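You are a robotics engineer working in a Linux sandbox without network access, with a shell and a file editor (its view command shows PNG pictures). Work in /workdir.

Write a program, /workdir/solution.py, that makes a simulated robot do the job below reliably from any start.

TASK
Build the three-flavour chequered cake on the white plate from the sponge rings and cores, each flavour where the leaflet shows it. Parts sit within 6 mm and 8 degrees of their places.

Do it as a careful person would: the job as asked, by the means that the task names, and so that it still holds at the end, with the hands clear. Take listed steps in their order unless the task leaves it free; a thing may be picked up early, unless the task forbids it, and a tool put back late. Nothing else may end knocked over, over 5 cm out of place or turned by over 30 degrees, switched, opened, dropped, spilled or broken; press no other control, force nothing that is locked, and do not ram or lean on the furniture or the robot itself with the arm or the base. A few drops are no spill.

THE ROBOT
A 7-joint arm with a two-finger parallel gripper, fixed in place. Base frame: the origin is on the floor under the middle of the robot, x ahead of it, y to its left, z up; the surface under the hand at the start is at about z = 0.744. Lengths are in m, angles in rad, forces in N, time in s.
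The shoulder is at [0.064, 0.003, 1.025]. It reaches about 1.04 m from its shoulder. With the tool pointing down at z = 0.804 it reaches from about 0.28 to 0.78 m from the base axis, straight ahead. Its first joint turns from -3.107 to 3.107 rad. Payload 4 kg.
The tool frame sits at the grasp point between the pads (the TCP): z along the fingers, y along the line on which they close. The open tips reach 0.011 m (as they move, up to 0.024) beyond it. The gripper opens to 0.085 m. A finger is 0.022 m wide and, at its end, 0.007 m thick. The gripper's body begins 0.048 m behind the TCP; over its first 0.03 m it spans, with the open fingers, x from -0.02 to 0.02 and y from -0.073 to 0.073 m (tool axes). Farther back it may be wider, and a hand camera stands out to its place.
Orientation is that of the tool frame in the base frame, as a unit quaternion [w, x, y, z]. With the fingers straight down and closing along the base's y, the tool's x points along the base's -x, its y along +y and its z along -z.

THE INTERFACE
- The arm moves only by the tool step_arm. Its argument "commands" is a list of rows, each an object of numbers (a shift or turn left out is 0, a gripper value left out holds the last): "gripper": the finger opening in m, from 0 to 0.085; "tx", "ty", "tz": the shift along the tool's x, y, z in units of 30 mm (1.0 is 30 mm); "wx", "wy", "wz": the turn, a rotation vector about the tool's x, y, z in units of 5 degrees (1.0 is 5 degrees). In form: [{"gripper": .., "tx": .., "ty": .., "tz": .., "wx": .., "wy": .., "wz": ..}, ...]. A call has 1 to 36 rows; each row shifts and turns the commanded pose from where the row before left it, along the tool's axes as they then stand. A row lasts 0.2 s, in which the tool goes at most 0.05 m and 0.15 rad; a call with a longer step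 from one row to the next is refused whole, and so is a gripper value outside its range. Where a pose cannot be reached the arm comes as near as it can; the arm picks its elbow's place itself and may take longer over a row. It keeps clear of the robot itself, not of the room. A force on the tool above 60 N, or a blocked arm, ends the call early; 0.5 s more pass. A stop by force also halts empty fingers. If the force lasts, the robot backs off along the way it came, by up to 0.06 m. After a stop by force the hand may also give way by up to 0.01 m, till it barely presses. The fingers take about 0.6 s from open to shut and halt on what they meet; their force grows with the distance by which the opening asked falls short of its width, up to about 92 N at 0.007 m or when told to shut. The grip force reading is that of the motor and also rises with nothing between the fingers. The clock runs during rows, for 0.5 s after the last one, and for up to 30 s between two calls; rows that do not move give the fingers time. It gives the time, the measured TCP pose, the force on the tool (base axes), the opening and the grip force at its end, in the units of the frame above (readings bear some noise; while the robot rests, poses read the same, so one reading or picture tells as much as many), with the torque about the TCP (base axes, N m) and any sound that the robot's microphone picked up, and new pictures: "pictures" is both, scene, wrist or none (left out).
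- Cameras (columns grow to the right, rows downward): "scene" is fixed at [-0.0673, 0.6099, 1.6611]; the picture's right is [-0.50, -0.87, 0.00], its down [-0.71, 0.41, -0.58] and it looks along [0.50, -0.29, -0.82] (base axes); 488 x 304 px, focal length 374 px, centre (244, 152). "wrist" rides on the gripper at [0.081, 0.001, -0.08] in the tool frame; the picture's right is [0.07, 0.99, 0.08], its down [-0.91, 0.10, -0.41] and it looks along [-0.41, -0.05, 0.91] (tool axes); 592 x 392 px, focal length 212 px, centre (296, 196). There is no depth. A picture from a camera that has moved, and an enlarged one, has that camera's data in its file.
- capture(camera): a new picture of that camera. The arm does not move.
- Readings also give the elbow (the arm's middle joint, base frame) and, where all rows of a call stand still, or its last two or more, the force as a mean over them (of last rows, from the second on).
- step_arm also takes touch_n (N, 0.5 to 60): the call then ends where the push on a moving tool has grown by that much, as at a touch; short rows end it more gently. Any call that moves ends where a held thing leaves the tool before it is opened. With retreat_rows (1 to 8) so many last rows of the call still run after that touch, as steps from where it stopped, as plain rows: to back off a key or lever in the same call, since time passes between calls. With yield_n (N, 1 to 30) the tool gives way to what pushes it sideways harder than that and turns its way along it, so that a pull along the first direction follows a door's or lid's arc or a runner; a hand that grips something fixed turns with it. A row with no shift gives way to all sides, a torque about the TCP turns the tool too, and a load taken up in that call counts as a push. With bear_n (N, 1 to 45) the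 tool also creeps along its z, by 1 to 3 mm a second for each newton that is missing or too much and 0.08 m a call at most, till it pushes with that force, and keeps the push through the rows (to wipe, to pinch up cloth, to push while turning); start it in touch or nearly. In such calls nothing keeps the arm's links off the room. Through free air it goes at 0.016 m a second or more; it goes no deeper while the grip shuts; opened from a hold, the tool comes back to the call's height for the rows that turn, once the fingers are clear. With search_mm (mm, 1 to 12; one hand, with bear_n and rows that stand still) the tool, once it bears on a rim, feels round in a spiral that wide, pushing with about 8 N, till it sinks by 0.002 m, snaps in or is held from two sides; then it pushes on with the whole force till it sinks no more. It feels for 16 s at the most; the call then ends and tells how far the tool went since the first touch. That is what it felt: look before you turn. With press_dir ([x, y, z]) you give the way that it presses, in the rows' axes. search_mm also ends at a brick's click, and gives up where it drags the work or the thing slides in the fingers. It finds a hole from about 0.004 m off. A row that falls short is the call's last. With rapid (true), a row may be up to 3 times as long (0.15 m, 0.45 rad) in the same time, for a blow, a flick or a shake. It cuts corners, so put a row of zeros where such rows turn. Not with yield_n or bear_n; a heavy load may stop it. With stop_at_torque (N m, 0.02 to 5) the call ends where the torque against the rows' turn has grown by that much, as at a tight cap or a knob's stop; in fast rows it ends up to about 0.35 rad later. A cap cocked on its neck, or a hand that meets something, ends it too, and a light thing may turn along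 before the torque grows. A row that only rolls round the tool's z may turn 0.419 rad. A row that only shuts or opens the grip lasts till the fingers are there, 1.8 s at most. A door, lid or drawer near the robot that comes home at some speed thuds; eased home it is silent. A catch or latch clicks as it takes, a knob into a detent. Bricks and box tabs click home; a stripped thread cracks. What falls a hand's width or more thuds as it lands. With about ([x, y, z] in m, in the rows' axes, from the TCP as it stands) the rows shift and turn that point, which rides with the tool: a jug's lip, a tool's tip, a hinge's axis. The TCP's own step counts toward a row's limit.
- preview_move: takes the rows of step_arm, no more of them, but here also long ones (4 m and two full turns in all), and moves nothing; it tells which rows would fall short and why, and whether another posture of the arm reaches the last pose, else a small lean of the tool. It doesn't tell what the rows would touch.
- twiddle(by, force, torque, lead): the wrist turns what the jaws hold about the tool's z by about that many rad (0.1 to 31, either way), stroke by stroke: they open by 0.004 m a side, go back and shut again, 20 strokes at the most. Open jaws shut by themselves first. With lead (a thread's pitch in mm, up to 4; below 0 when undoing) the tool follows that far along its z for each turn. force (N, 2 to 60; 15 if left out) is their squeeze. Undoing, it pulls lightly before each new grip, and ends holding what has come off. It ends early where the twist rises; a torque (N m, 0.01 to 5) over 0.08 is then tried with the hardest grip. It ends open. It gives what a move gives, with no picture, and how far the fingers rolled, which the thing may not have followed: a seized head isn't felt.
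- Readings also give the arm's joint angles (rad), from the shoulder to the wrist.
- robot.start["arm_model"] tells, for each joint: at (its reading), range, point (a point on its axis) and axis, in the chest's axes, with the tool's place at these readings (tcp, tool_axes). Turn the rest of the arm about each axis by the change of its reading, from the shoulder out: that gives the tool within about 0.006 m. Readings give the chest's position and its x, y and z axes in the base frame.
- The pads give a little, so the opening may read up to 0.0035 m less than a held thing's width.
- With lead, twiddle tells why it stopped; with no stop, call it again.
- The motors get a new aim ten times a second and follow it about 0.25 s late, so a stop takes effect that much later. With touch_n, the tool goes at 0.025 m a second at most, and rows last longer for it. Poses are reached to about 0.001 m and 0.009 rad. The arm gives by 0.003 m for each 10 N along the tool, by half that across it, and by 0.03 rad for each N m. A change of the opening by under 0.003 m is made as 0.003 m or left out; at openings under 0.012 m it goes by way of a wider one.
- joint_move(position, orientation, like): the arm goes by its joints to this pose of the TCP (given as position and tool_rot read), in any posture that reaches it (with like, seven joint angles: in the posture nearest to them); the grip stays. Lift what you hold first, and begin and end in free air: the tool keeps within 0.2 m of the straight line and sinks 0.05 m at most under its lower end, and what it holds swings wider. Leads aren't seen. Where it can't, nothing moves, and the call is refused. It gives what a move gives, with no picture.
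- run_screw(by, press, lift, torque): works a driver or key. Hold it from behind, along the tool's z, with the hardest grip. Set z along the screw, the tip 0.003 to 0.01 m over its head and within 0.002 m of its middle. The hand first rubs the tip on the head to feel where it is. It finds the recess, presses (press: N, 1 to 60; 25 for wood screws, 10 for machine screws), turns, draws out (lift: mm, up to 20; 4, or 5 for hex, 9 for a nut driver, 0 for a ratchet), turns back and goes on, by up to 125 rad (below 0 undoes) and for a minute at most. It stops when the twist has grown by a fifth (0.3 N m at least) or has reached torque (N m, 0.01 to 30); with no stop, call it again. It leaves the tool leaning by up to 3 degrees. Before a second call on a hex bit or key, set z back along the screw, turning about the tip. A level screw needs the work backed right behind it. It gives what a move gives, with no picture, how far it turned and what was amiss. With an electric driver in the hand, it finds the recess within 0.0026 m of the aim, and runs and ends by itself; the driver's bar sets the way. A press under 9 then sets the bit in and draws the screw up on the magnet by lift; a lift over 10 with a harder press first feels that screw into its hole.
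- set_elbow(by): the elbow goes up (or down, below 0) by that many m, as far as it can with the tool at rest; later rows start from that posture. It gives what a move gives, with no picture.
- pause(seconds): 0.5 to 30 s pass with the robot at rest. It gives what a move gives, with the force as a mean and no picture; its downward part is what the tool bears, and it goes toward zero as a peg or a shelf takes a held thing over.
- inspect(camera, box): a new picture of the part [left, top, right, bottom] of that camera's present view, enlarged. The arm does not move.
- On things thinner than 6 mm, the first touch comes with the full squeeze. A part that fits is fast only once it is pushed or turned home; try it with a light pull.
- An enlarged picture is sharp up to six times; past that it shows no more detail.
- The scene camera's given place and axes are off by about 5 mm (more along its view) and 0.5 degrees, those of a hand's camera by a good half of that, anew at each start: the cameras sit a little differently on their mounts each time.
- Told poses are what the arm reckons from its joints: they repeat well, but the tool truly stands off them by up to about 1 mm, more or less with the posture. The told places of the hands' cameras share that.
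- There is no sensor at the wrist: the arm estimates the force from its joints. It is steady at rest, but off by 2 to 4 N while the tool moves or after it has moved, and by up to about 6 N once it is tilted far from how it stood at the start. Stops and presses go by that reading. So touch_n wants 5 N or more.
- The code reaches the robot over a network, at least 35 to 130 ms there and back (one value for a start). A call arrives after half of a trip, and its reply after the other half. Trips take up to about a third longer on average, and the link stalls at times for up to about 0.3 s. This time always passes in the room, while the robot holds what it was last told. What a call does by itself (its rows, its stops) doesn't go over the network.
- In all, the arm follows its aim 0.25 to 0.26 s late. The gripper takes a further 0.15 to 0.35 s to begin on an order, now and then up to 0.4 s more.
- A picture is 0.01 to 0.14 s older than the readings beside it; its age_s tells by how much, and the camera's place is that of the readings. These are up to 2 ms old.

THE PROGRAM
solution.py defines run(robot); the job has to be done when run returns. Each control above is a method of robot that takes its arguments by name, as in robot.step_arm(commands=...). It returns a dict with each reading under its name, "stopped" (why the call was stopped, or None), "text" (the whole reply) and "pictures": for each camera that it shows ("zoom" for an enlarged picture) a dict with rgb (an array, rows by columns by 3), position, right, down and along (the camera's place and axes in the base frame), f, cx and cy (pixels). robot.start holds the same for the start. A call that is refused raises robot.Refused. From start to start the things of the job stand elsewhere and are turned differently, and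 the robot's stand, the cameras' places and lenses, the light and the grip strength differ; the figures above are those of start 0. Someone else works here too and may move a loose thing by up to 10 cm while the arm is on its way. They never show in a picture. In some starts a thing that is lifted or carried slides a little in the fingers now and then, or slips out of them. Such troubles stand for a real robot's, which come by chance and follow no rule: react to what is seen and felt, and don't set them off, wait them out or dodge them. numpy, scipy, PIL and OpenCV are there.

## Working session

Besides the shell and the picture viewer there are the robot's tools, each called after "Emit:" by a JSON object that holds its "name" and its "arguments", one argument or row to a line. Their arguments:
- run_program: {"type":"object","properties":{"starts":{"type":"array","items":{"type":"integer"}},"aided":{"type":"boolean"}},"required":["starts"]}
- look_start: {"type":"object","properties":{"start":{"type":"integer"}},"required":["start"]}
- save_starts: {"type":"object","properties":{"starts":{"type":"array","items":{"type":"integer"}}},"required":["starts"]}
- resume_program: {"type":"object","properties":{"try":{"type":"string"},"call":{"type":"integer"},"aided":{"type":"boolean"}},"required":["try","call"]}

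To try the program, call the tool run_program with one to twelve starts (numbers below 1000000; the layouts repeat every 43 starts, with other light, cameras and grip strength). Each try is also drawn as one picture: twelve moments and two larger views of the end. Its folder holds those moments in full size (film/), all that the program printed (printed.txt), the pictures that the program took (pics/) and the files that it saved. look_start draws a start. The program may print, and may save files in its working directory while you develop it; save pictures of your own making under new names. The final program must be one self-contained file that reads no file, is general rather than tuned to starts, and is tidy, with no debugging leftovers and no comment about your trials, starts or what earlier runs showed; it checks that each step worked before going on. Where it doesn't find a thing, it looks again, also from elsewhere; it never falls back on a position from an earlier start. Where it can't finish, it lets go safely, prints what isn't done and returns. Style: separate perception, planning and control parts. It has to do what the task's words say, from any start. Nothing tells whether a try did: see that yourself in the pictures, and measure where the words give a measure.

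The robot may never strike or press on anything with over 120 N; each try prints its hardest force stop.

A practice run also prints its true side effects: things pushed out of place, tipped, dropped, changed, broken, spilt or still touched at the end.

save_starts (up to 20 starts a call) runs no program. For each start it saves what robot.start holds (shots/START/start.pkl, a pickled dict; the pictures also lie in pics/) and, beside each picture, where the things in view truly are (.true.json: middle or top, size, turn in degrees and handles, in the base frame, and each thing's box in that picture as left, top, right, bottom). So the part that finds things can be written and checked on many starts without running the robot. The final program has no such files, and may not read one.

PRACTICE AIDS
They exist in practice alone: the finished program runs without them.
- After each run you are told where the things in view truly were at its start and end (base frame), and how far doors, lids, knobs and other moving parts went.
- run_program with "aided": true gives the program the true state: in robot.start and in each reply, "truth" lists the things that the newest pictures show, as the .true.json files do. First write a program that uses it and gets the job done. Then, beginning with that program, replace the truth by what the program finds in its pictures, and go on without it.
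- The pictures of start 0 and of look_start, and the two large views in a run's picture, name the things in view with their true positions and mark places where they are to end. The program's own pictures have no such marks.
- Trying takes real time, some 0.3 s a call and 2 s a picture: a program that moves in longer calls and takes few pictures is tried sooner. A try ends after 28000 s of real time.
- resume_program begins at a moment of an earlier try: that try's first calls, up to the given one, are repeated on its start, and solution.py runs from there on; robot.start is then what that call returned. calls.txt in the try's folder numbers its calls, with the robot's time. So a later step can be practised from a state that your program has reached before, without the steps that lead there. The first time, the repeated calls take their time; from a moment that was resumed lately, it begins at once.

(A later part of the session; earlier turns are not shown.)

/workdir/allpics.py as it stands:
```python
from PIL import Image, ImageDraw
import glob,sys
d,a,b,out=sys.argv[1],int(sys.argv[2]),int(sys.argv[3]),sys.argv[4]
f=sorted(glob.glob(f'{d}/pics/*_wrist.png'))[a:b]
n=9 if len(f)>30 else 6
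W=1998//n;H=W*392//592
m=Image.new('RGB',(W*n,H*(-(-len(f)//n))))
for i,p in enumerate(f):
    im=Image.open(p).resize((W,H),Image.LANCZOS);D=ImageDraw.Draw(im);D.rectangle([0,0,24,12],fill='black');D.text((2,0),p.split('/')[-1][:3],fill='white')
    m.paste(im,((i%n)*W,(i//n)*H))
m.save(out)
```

View /workdir/v/c37.png

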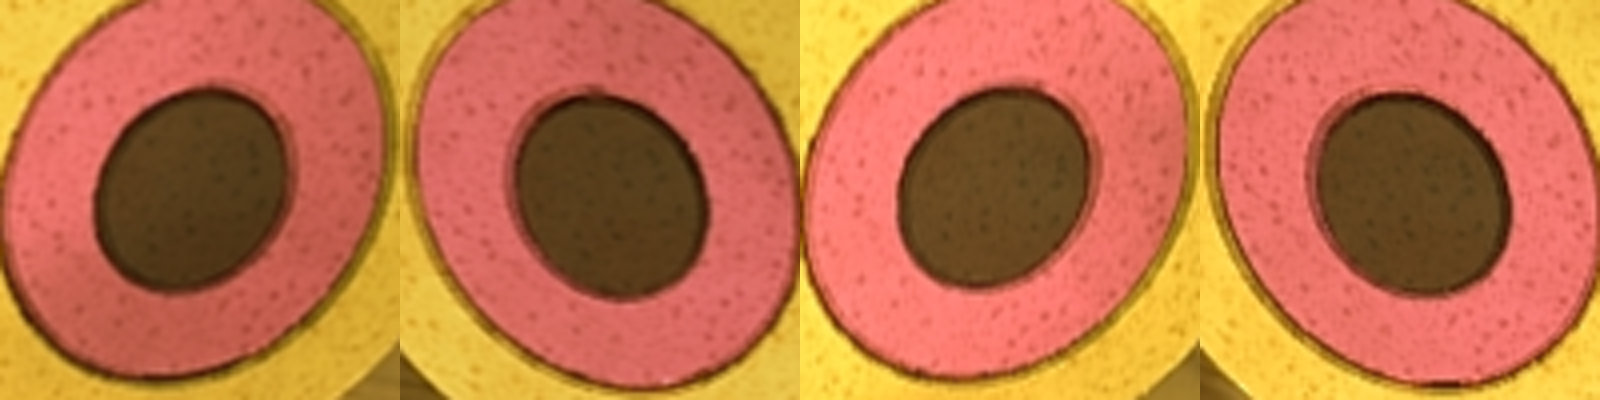

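Emit:
{"name": "run_program", "arguments": {
  "starts": [153298,292802,115140,235644,471939,394889,840848,678456,860000,860009,860011,860028]
}}

```text
start 153298: the program ran to its end; ended at 357 s after 231 calls; force stops 0; side effects: none; picture: runs/043_start153298/film.png
truly, at the start (base frame, m): cake plate middle [0.615, -0.075, 0.76], turned -111.0 degrees; large cherry sponge ring middle [0.54, 0.286, 0.765], turned 45.0 degrees; small lemon sponge ring middle [0.345, -0.357, 0.765], turned 27.0 degrees; cocoa sponge core middle [0.489, 0.028, 0.765], turned 9.0 degrees; large lemon sponge ring middle [0.688, 0.097, 0.765], turned -61.0 degrees; small cocoa sponge ring middle [0.525, 0.144, 0.765], turned -149.0 degrees; cherry sponge core middle [0.355, -0.161, 0.757], turned -124.0 degrees; large cocoa sponge ring middle [0.571, -0.246, 0.765], turned -134.0 degrees; small cherry sponge ring middle [0.456, -0.2, 0.765], turned 81.0 degrees; lemon sponge core middle [0.492, -0.381, 0.765], turned -170.0 degrees; olive work board middle [0.56, -0.042, 0.744], turned -107.0 degrees
truly, at the end (base frame, m): cake plate middle [0.615, -0.075, 0.76], turned -111.0 degrees; large cherry sponge ring middle [0.616, -0.074, 0.774], turned 6.0 degrees; large lemon sponge ring middle [0.615, -0.075, 0.798], turned -77.0 degrees; large cocoa sponge ring middle [0.616, -0.074, 0.822], turned -116.0 degrees; small cherry sponge ring middle [0.616, -0.074, 0.822], turned 101.0 degrees; lemon sponge core middle [0.617, -0.075, 0.822], turned -138.0 degrees; olive work board middle [0.56, -0.042, 0.744], turned -107.0 degrees
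The cake is built.

start 292802: the program ran to its end; ended at 390 s after 231 calls; force stops 0; side effects: none; picture: runs/043_start292802/film.png
truly, at the start (base frame, m): cake plate middle [0.615, 0.003, 0.754], turned -100.0 degrees; large cocoa sponge ring middle [0.533, 0.395, 0.76], turned 74.0 degrees; small lemon sponge ring middle [0.465, 0.164, 0.76], turned 107.0 degrees; cherry sponge core middle [0.424, 0.013, 0.76], turned 141.0 degrees; large lemon sponge ring middle [0.607, -0.211, 0.76], turned -29.0 degrees; small cherry sponge ring middle [0.388, -0.122, 0.76], turned -61.0 degrees; cocoa sponge core middle [0.428, 0.078, 0.76], turned -151.0 degrees; large cherry sponge ring middle [0.67, 0.212, 0.76], turned 98.0 degrees; small cocoa sponge ring middle [0.446, -0.321, 0.76], turned -58.0 degrees; lemon sponge core middle [0.661, -0.369, 0.752], turned 178.0 degrees
truly, at the end (base frame, m): cake plate middle [0.615, 0.003, 0.754], turned -100.0 degrees; large cocoa sponge ring middle [0.615, 0.003, 0.768], turned 35.0 degrees; large lemon sponge ring middle [0.615, 0.003, 0.792], turned -7.0 degrees; large cherry sponge ring middle [0.616, 0.003, 0.816], turned 79.0 degrees; small cocoa sponge ring middle [0.616, 0.003, 0.816], turned -17.0 degrees; lemon sponge core middle [0.617, 0.002, 0.816], turned -143.0 degrees; olive work board middle [0.559, 0.041, 0.739], turned -98.0 degrees
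The cake is built.

start 115140: the program ran to its end; ended at 376 s after 231 calls; force stops 0; side effects: none; picture: runs/043_start115140/film.png
truly, at the start (base frame, m): cake plate middle [0.629, 0.02, 0.758], turned -94.0 degrees; large lemon sponge ring middle [0.683, 0.208, 0.763], turned 178.0 degrees; small cocoa sponge ring middle [0.512, -0.135, 0.763], turned -113.0 degrees; cherry sponge core middle [0.629, -0.314, 0.763], turned 22.0 degrees; large cocoa sponge ring middle [0.633, 0.384, 0.763], turned -99.0 degrees; small cherry sponge ring middle [0.487, 0.159, 0.763], turned 67.0 degrees; lemon sponge core middle [0.473, 0.079, 0.763], turned -122.0 degrees; large cherry sponge ring middle [0.664, -0.189, 0.763], turned 66.0 degrees; small lemon sponge ring middle [0.464, -0.329, 0.763], turned -56.0 degrees; cocoa sponge core middle [0.453, -0.026, 0.763], turned 167.0 degrees; olive work board middle [0.593, 0.01, 0.742], turned -93.0 degrees
truly, at the end (base frame, m): cake plate middle [0.629, 0.02, 0.758], turned -94.0 degrees; large lemon sponge ring middle [0.629, 0.021, 0.772], turned 161.0 degrees; large cocoa sponge ring middle [0.629, 0.02, 0.796], turned -131.0 degrees; large cherry sponge ring middle [0.629, 0.02, 0.82], turned 85.0 degrees; small lemon sponge ring middle [0.63, 0.02, 0.82], turned -15.0 degrees; cocoa sponge core middle [0.63, 0.02, 0.82], turned -179.0 degrees; olive work board middle [0.593, 0.01, 0.742], turned -93.0 degrees
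The cake is built.

start 235644: the program ran to its end; ended at 392 s after 244 calls; force stops 0; side effects: none; picture: runs/043_start235644/film.png
truly, at the start (base frame, m): cake plate middle [0.559, -0.12, 0.754], turned -97.0 degrees; large lemon sponge ring middle [0.541, 0.221, 0.759], turned 23.0 degrees; small cherry sponge ring middle [0.426, 0.039, 0.759], turned -162.0 degrees; cocoa sponge core middle [0.458, -0.054, 0.759], turned -96.0 degrees; large cherry sponge ring middle [0.576, -0.279, 0.759], turned 132.0 degrees; small cocoa sponge ring middle [0.417, -0.438, 0.759], turned -155.0 degrees; lemon sponge core middle [0.594, -0.515, 0.742], turned 164.0 degrees; large cocoa sponge ring middle [0.635, 0.067, 0.759], turned -87.0 degrees; small lemon sponge ring middle [0.392, -0.224, 0.759], turned -113.0 degrees; cherry sponge core middle [0.421, -0.139, 0.759], turned -88.0 degrees; olive work board middle [0.535, -0.106, 0.739], turned -104.0 degrees
truly, at the end (base frame, m): cake plate middle [0.559, -0.12, 0.754], turned -97.0 degrees; large lemon sponge ring middle [0.559, -0.12, 0.768], turned -15.0 degrees; large cherry sponge ring middle [0.559, -0.121, 0.791], turned 147.0 degrees; large cocoa sponge ring middle [0.56, -0.12, 0.815], turned -108.0 degrees; small lemon sponge ring middle [0.559, -0.12, 0.815], turned -92.0 degrees; cherry sponge core middle [0.56, -0.12, 0.815], turned -77.0 degrees; olive work board middle [0.535, -0.106, 0.739], turned -104.0 degrees
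Looking again: the cherry small ring is not where it was.
The cake is built.

start 471939: the program ran to its end; ended at 404 s after 259 calls; force stops 0; side effects: none; picture: runs/043_start471939/film.png
truly, at the start (base frame, m): cake plate middle [0.685, 0.132, 0.77], turned -84.0 degrees; large lemon sponge ring middle [0.708, -0.082, 0.776], turned 165.0 degrees; small cherry sponge ring middle [0.517, 0.253, 0.776], turned -41.0 degrees; cocoa sponge core middle [0.542, -0.072, 0.776], turned -82.0 degrees; large cherry sponge ring middle [0.601, 0.492, 0.776], turned 142.0 degrees; small cocoa sponge ring middle [0.814, -0.225, 0.771], turned 99.0 degrees; lemon sponge core middle [0.552, 0.173, 0.776], turned 117.0 degrees; large cocoa sponge ring middle [0.706, 0.324, 0.776], turned -91.0 degrees; small lemon sponge ring middle [0.504, -0.165, 0.776], turned 71.0 degrees; cherry sponge core middle [0.709, -0.21, 0.776], turned 154.0 degrees
truly, at the end (base frame, m): cake plate middle [0.685, 0.132, 0.77], turned -84.0 degrees; large lemon sponge ring middle [0.685, 0.132, 0.785], turned -172.0 degrees; large cherry sponge ring middle [0.685, 0.132, 0.81], turned 112.0 degrees; large cocoa sponge ring middle [0.685, 0.133, 0.835], turned -106.0 degrees; small lemon sponge ring middle [0.685, 0.133, 0.835], turned 103.0 degrees; cherry sponge core middle [0.684, 0.133, 0.835], turned -175.0 degrees; olive work board middle [0.651, 0.119, 0.754], turned -90.0 degrees
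Looking again: the lemon large ring is not where it was.
Looking again: the cocoa small ring is not in the fingers.
The cake is built.

start 394889: the program ran to its end; ended at 367 s after 231 calls; force stops 0; side effects: none; picture: runs/043_start394889/film.png
truly, at the start (base frame, m): cake plate middle [0.575, 0.138, 0.759], turned -77.0 degrees; large lemon sponge ring middle [0.587, 0.314, 0.764], turned 165.0 degrees; small cherry sponge ring middle [0.509, -0.024, 0.764], turned -164.0 degrees; cocoa sponge core middle [0.454, 0.064, 0.764], turned 96.0 degrees; large cherry sponge ring middle [0.344, 0.433, 0.764], turned -56.0 degrees; small cocoa sponge ring middle [0.546, -0.245, 0.764], turned -62.0 degrees; lemon sponge core middle [0.755, -0.155, 0.764], turned -27.0 degrees; large cocoa sponge ring middle [0.65, -0.068, 0.764], turned -110.0 degrees; small lemon sponge ring middle [0.38, 0.264, 0.764], turned -64.0 degrees; cherry sponge core middle [0.451, -0.184, 0.764], turned 177.0 degrees; olive work board middle [0.55, 0.125, 0.743], turned -80.0 degrees
truly, at the end (base frame, m): cake plate middle [0.575, 0.138, 0.759], turned -77.0 degrees; large lemon sponge ring middle [0.575, 0.138, 0.772], turned 149.0 degrees; large cherry sponge ring middle [0.575, 0.138, 0.796], turned -98.0 degrees; large cocoa sponge ring middle [0.577, 0.138, 0.819], turned -88.0 degrees; small lemon sponge ring middle [0.577, 0.138, 0.819], turned -89.0 degrees; cherry sponge core middle [0.577, 0.138, 0.819], turned -143.0 degrees; olive work board middle [0.55, 0.125, 0.743], turned -80.0 degrees
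The cake is built.

start 840848: the program ran to its end; ended at 355 s after 231 calls; force stops 0; side effects: none; picture: runs/043_start840848/film.png
truly, at the start (base frame, m): cake plate middle [0.684, -0.067, 0.764], turned -104.0 degrees; large lemon sponge ring middle [0.721, 0.123, 0.77], turned 26.0 degrees; small cocoa sponge ring middle [0.585, 0.114, 0.77], turned -157.0 degrees; cherry sponge core middle [0.578, -0.422, 0.77], turned 54.0 degrees; large cocoa sponge ring middle [0.629, -0.237, 0.77], turned 22.0 degrees; small cherry sponge ring middle [0.469, -0.38, 0.77], turned 158.0 degrees; lemon sponge core middle [0.54, 0.002, 0.77], turned -155.0 degrees; large cherry sponge ring middle [0.613, 0.301, 0.77], turned -172.0 degrees; small lemon sponge ring middle [0.444, -0.15, 0.77], turned 131.0 degrees; cocoa sponge core middle [0.585, -0.346, 0.77], turned -174.0 degrees; olive work board middle [0.625, -0.054, 0.748], turned -106.0 degrees
truly, at the end (base frame, m): cake plate middle [0.684, -0.067, 0.764], turned -104.0 degrees; large lemon sponge ring middle [0.684, -0.067, 0.78], turned 10.0 degrees; large cocoa sponge ring middle [0.685, -0.067, 0.806], turned 39.0 degrees; large cherry sponge ring middle [0.684, -0.067, 0.833], turned 153.0 degrees; small lemon sponge ring middle [0.685, -0.067, 0.833], turned 146.0 degrees; cocoa sponge core middle [0.686, -0.067, 0.833], turned -146.0 degrees; olive work board middle [0.625, -0.054, 0.748], turned -106.0 degrees
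The cake is built.

start 678456: the program ran to its end; ended at 380 s after 244 calls; force stops 0; side effects: none; picture: runs/043_start678456/film.png
truly, at the start (base frame, m): cake plate middle [0.741, 0.164, 0.768], turned -82.0 degrees; large cocoa sponge ring middle [0.761, -0.036, 0.773], turned 45.0 degrees; small lemon sponge ring middle [0.574, 0.08, 0.773], turned 17.0 degrees; cherry sponge core middle [0.61, -0.126, 0.773], turned -76.0 degrees; large lemon sponge ring middle [0.715, 0.353, 0.773], turned 122.0 degrees; small cherry sponge ring middle [0.531, 0.32, 0.773], turned -104.0 degrees; cocoa sponge core middle [0.555, 0.218, 0.773], turned 112.0 degrees; large cherry sponge ring middle [0.553, 0.494, 0.773], turned 107.0 degrees; small cocoa sponge ring middle [0.701, -0.188, 0.773], turned 134.0 degrees; lemon sponge core middle [0.814, -0.174, 0.773], turned 127.0 degrees
truly, at the end (base frame, m): cake plate middle [0.741, 0.164, 0.768], turned -82.0 degrees; large cocoa sponge ring middle [0.741, 0.164, 0.781], turned 61.0 degrees; large lemon sponge ring middle [0.741, 0.164, 0.805], turned 107.0 degrees; large cherry sponge ring middle [0.741, 0.164, 0.829], turned 75.0 degrees; small cocoa sponge ring middle [0.742, 0.164, 0.829], turned 164.0 degrees; lemon sponge core middle [0.741, 0.164, 0.829], turned 153.0 degrees; olive work board middle [0.681, 0.153, 0.752], turned -86.0 degrees
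Looking again: the cocoa core is not where it was.
The cake is built.

start 860000: the program ran to its end; ended at 360 s after 231 calls; force stops 0; side effects: none; picture: runs/043_start860000/film.png
truly, at the start (base frame, m): cake plate middle [0.555, 0.298, 0.768], turned -67.0 degrees; large cocoa sponge ring middle [0.512, 0.462, 0.773], turned -126.0 degrees; small lemon sponge ring middle [0.35, 0.498, 0.773], turned -166.0 degrees; cherry sponge core middle [0.338, 0.286, 0.773], turned -62.0 degrees; large lemon sponge ring middle [0.574, 0.104, 0.773], turned 72.0 degrees; small cherry sponge ring middle [0.512, -0.043, 0.773], turned 98.0 degrees; cocoa sponge core middle [0.413, 0.338, 0.773], turned 136.0 degrees; large cherry sponge ring middle [0.414, 0.655, 0.773], turned 39.0 degrees; small cocoa sponge ring middle [0.396, -0.021, 0.773], turned -170.0 degrees; lemon sponge core middle [0.683, -0.001, 0.773], turned 122.0 degrees; olive work board middle [0.479, 0.286, 0.752], turned -80.0 degrees
truly, at the end (base frame, m): cake plate middle [0.555, 0.298, 0.768], turned -67.0 degrees; large cocoa sponge ring middle [0.555, 0.298, 0.782], turned -140.0 degrees; large lemon sponge ring middle [0.556, 0.299, 0.806], turned 91.0 degrees; large cherry sponge ring middle [0.554, 0.298, 0.83], turned 8.0 degrees; small cocoa sponge ring middle [0.555, 0.298, 0.83], turned -136.0 degrees; lemon sponge core middle [0.555, 0.299, 0.83], turned 152.0 degrees
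The cake is built.

start 860009: the program ran to its end; ended at 355 s after 231 calls; force stops 0; side effects: none; picture: runs/043_start860009/film.png
truly, at the start (base frame, m): cake plate middle [0.624, 0.223, 0.771], turned -86.0 degrees; large lemon sponge ring middle [0.587, 0.416, 0.776], turned -8.0 degrees; small cherry sponge ring middle [0.433, 0.324, 0.776], turned 8.0 degrees; cocoa sponge core middle [0.676, -0.084, 0.776], turned -57.0 degrees; large cherry sponge ring middle [0.672, 0.035, 0.776], turned 81.0 degrees; small cocoa sponge ring middle [0.476, 0.084, 0.776], turned -70.0 degrees; lemon sponge core middle [0.449, 0.226, 0.776], turned 123.0 degrees; large cocoa sponge ring middle [0.391, 0.565, 0.776], turned -142.0 degrees; small lemon sponge ring middle [0.587, -0.126, 0.776], turned 64.0 degrees; cherry sponge core middle [0.455, 0.168, 0.776], turned -57.0 degrees; olive work board middle [0.576, 0.223, 0.755], turned -76.0 degrees
truly, at the end (base frame, m): cake plate middle [0.624, 0.223, 0.771], turned -86.0 degrees; large lemon sponge ring middle [0.624, 0.222, 0.785], turned -25.0 degrees; large cherry sponge ring middle [0.624, 0.222, 0.811], turned 100.0 degrees; large cocoa sponge ring middle [0.623, 0.222, 0.836], turned -180.0 degrees; small lemon sponge ring middle [0.623, 0.222, 0.836], turned 99.0 degrees; cherry sponge core middle [0.622, 0.223, 0.836], turned -61.0 degrees; olive work board middle [0.576, 0.223, 0.755], turned -76.0 degrees
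The cake is built.

start 860011: the program ran to its end; ended at 365 s after 231 calls; force stops 0; side effects: none; picture: runs/043_start860011/film.png
truly, at the start (base frame, m): cake plate middle [0.708, -0.189, 0.766], turned -112.0 degrees; large cherry sponge ring middle [0.666, 0.197, 0.771], turned -57.0 degrees; small lemon sponge ring middle [0.484, -0.334, 0.77], turned -77.0 degrees; cocoa sponge core middle [0.548, -0.083, 0.771], turned -113.0 degrees; large lemon sponge ring middle [0.687, -0.361, 0.771], turned -79.0 degrees; small cocoa sponge ring middle [0.561, -0.538, 0.768], turned 93.0 degrees; cherry sponge core middle [0.529, -0.196, 0.771], turned 130.0 degrees; large cocoa sponge ring middle [0.783, 0.008, 0.771], turned 128.0 degrees; small cherry sponge ring middle [0.609, 0.021, 0.771], turned 86.0 degrees; lemon sponge core middle [0.682, -0.509, 0.771], turned 76.0 degrees
truly, at the end (base frame, m): cake plate middle [0.708, -0.189, 0.766], turned -112.0 degrees; large cherry sponge ring middle [0.708, -0.19, 0.78], turned -91.0 degrees; large lemon sponge ring middle [0.709, -0.19, 0.806], turned -66.0 degrees; large cocoa sponge ring middle [0.708, -0.19, 0.832], turned 110.0 degrees; small cherry sponge ring middle [0.708, -0.19, 0.832], turned 68.0 degrees; lemon sponge core middle [0.708, -0.191, 0.832], turned 104.0 degrees
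The cake is built.

start 860028: the program ran to its end; ended at 377 s after 231 calls; force stops 0; side effects: none; picture: runs/043_start860028/film.png
truly, at the start (base frame, m): cake plate middle [0.597, 0.29, 0.76], turned -94.0 degrees; large lemon sponge ring middle [0.603, 0.463, 0.766], turned -20.0 degrees; small cocoa sponge ring middle [0.426, 0.424, 0.766], turned 17.0 degrees; cherry sponge core middle [0.64, -0.066, 0.766], turned 96.0 degrees; large cocoa sponge ring middle [0.609, 0.097, 0.766], turned -144.0 degrees; small cherry sponge ring middle [0.471, -0.075, 0.766], turned -133.0 degrees; lemon sponge core middle [0.446, 0.336, 0.766], turned -92.0 degrees; large cherry sponge ring middle [0.363, 0.592, 0.766], turned 78.0 degrees; small lemon sponge ring middle [0.412, 0.087, 0.766], turned 60.0 degrees; cocoa sponge core middle [0.482, 0.211, 0.766], turned -113.0 degrees; olive work board middle [0.54, 0.276, 0.745], turned -84.0 degrees
truly, at the end (base frame, m): cake plate middle [0.597, 0.29, 0.76], turned -94.0 degrees; large lemon sponge ring middle [0.596, 0.289, 0.774], turned -32.0 degrees; large cocoa sponge ring middle [0.597, 0.29, 0.799], turned -126.0 degrees; large cherry sponge ring middle [0.597, 0.289, 0.823], turned 43.0 degrees; small lemon sponge ring middle [0.598, 0.289, 0.823], turned 75.0 degrees; cocoa sponge core middle [0.598, 0.289, 0.823], turned -112.0 degrees
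The cake is built.
```

```bash
cd /workdir && python3 fin2.py 043 | cut -c1-140; python3 allpics.py runs/043_start471939 43 61 v/a47.png; cp solution.py final_candidate.py; md5sum solution.py runs/043_start471939/solution.py; grep -nE "open\(|pickle|truth|imwrite|debug|start [0-9]" solution.py | grep -v is_open
```

```text
runs/043_start115140 9 ['057', '084', '111', '137', '163', '188', '213', '238', '263'] (250, 960, 3)
runs/043_start153298 9 ['056', '083', '110', '136', '162', '187', '212', '237', '262'] (250, 960, 3)
runs/043_start235644 9 ['056', '099', '125', '151', '177', '202', '227', '252', '276'] (250, 960, 3)
runs/043_start292802 9 ['057', '084', '110', '136', '162', '187', '212', '237', '262'] (250, 960, 3)
runs/043_start394889 9 ['057', '084', '111', '137', '163', '188', '213', '238', '263'] (250, 960, 3)
runs/043_start471939 9 ['072', '098', '124', '150', '192', '217', '242', '267', '292'] (250, 960, 3)
runs/043_start678456 9 ['056', '084', '111', '137', '163', '203', '228', '253', '278'] (250, 960, 3)
runs/043_start840848 9 ['056', '084', '111', '137', '163', '188', '213', '238', '263'] (250, 960, 3)
runs/043_start860000 9 ['056', '084', '110', '136', '162', '187', '212', '237', '262'] (250, 960, 3)
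runs/043_start860009 9 ['057', '084', '111', '137', '163', '189', '214', '239', '264'] (250, 960, 3)
runs/043_start860011 9 ['056', '084', '111', '137', '163', '189', '214', '239', '264'] (250, 960, 3)
runs/043_start860028 9 ['057', '085', '111', '137', '163', '189', '214', '239', '264'] (250, 960, 3)
aef285a37631dd1116fcdad9868ee240  solution.py
aef285a37631dd1116fcdad9868ee240  runs/043_start471939/solution.py
```

View /workdir/v/a47.png

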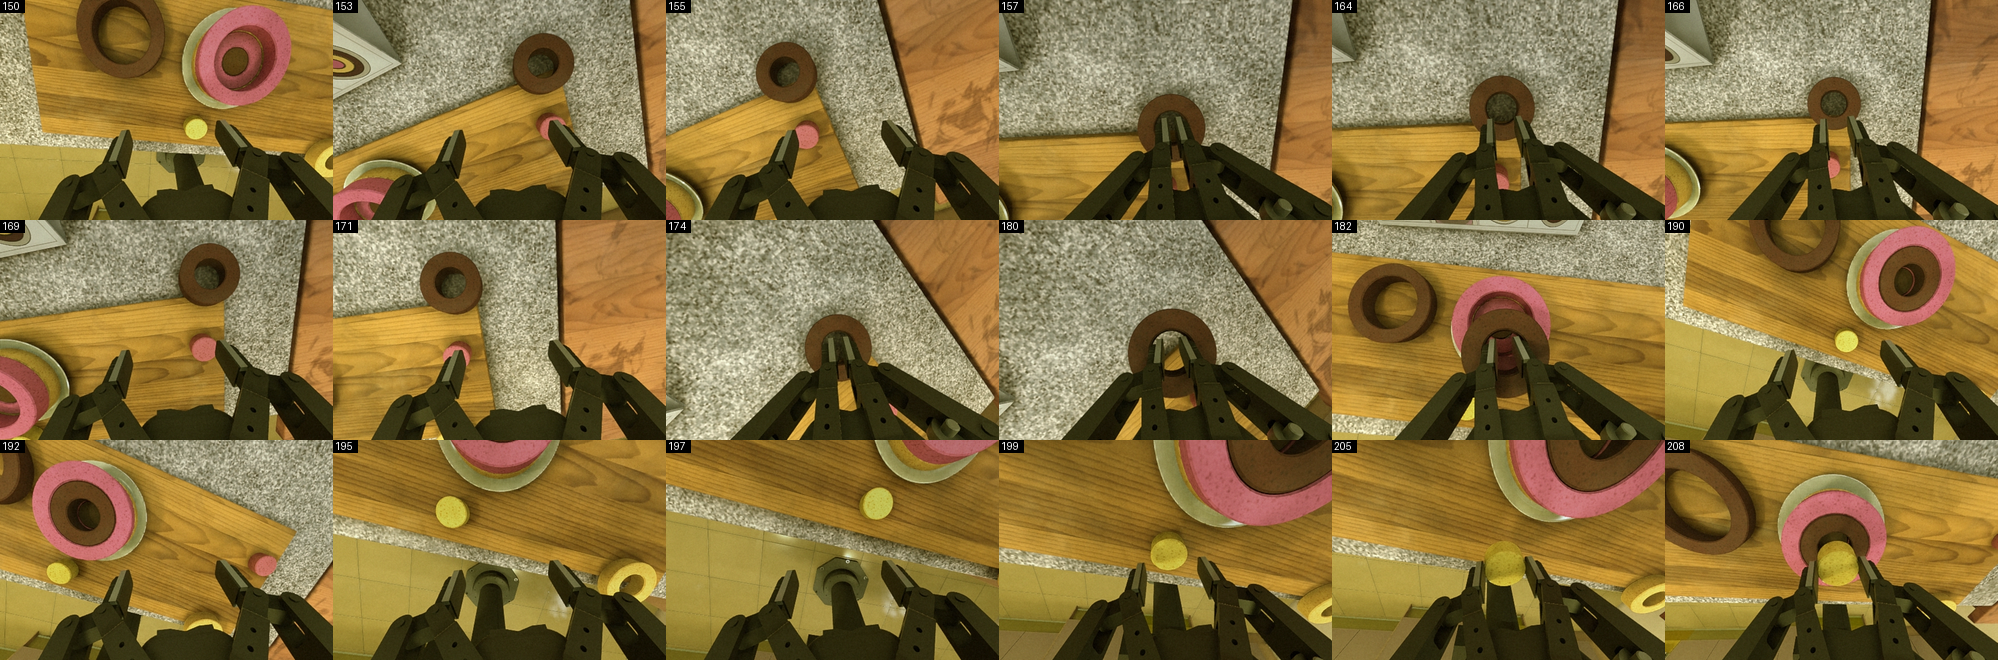

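View /workdir/v/fin_043.png

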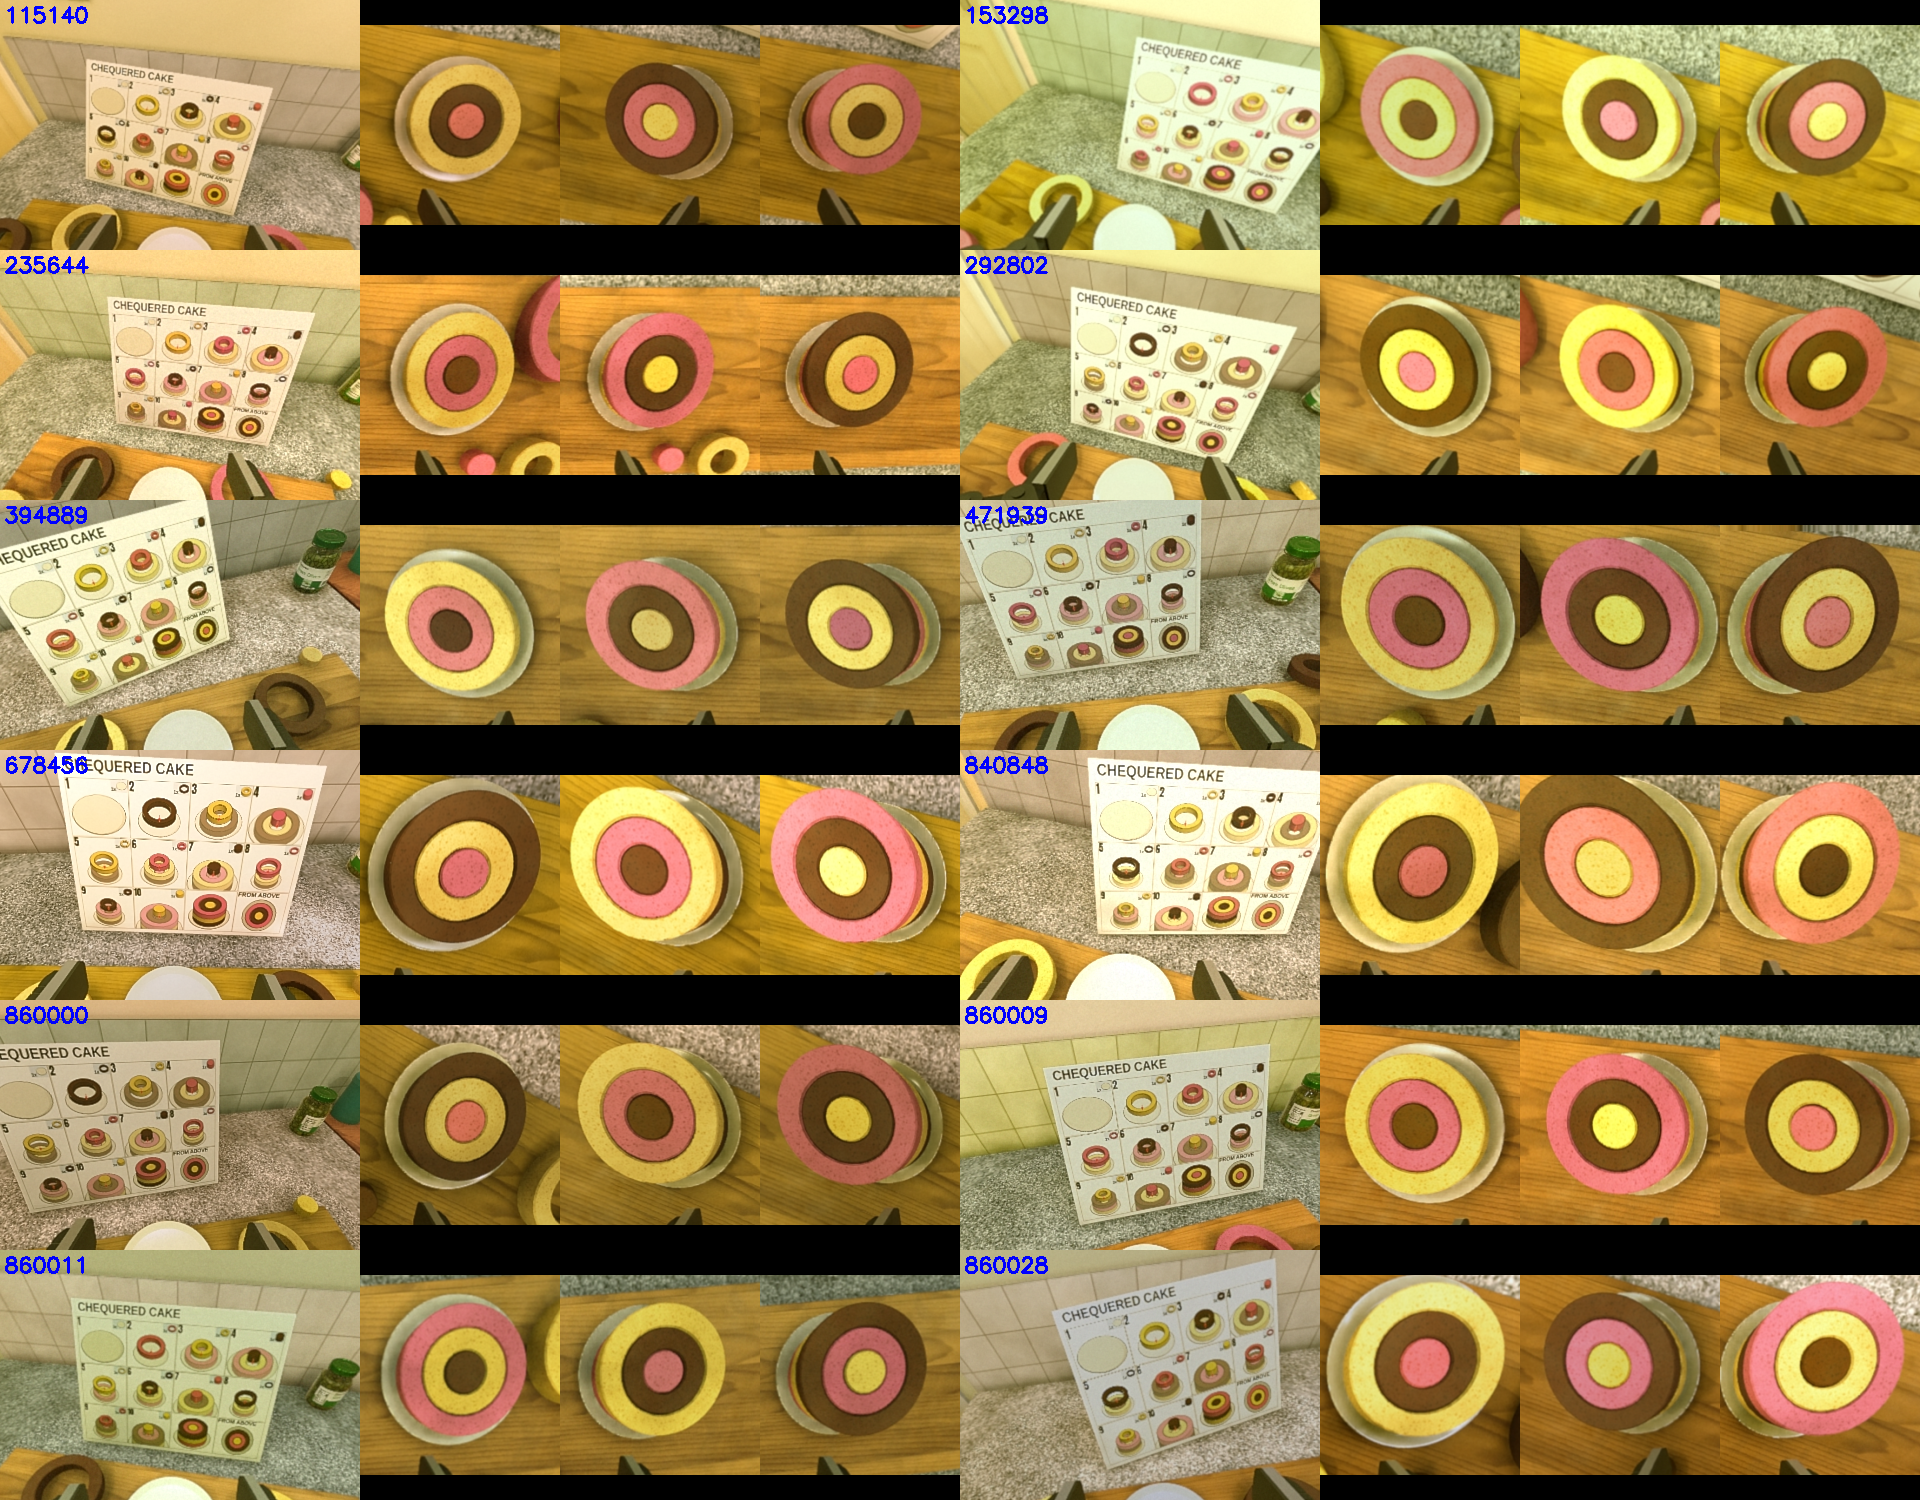

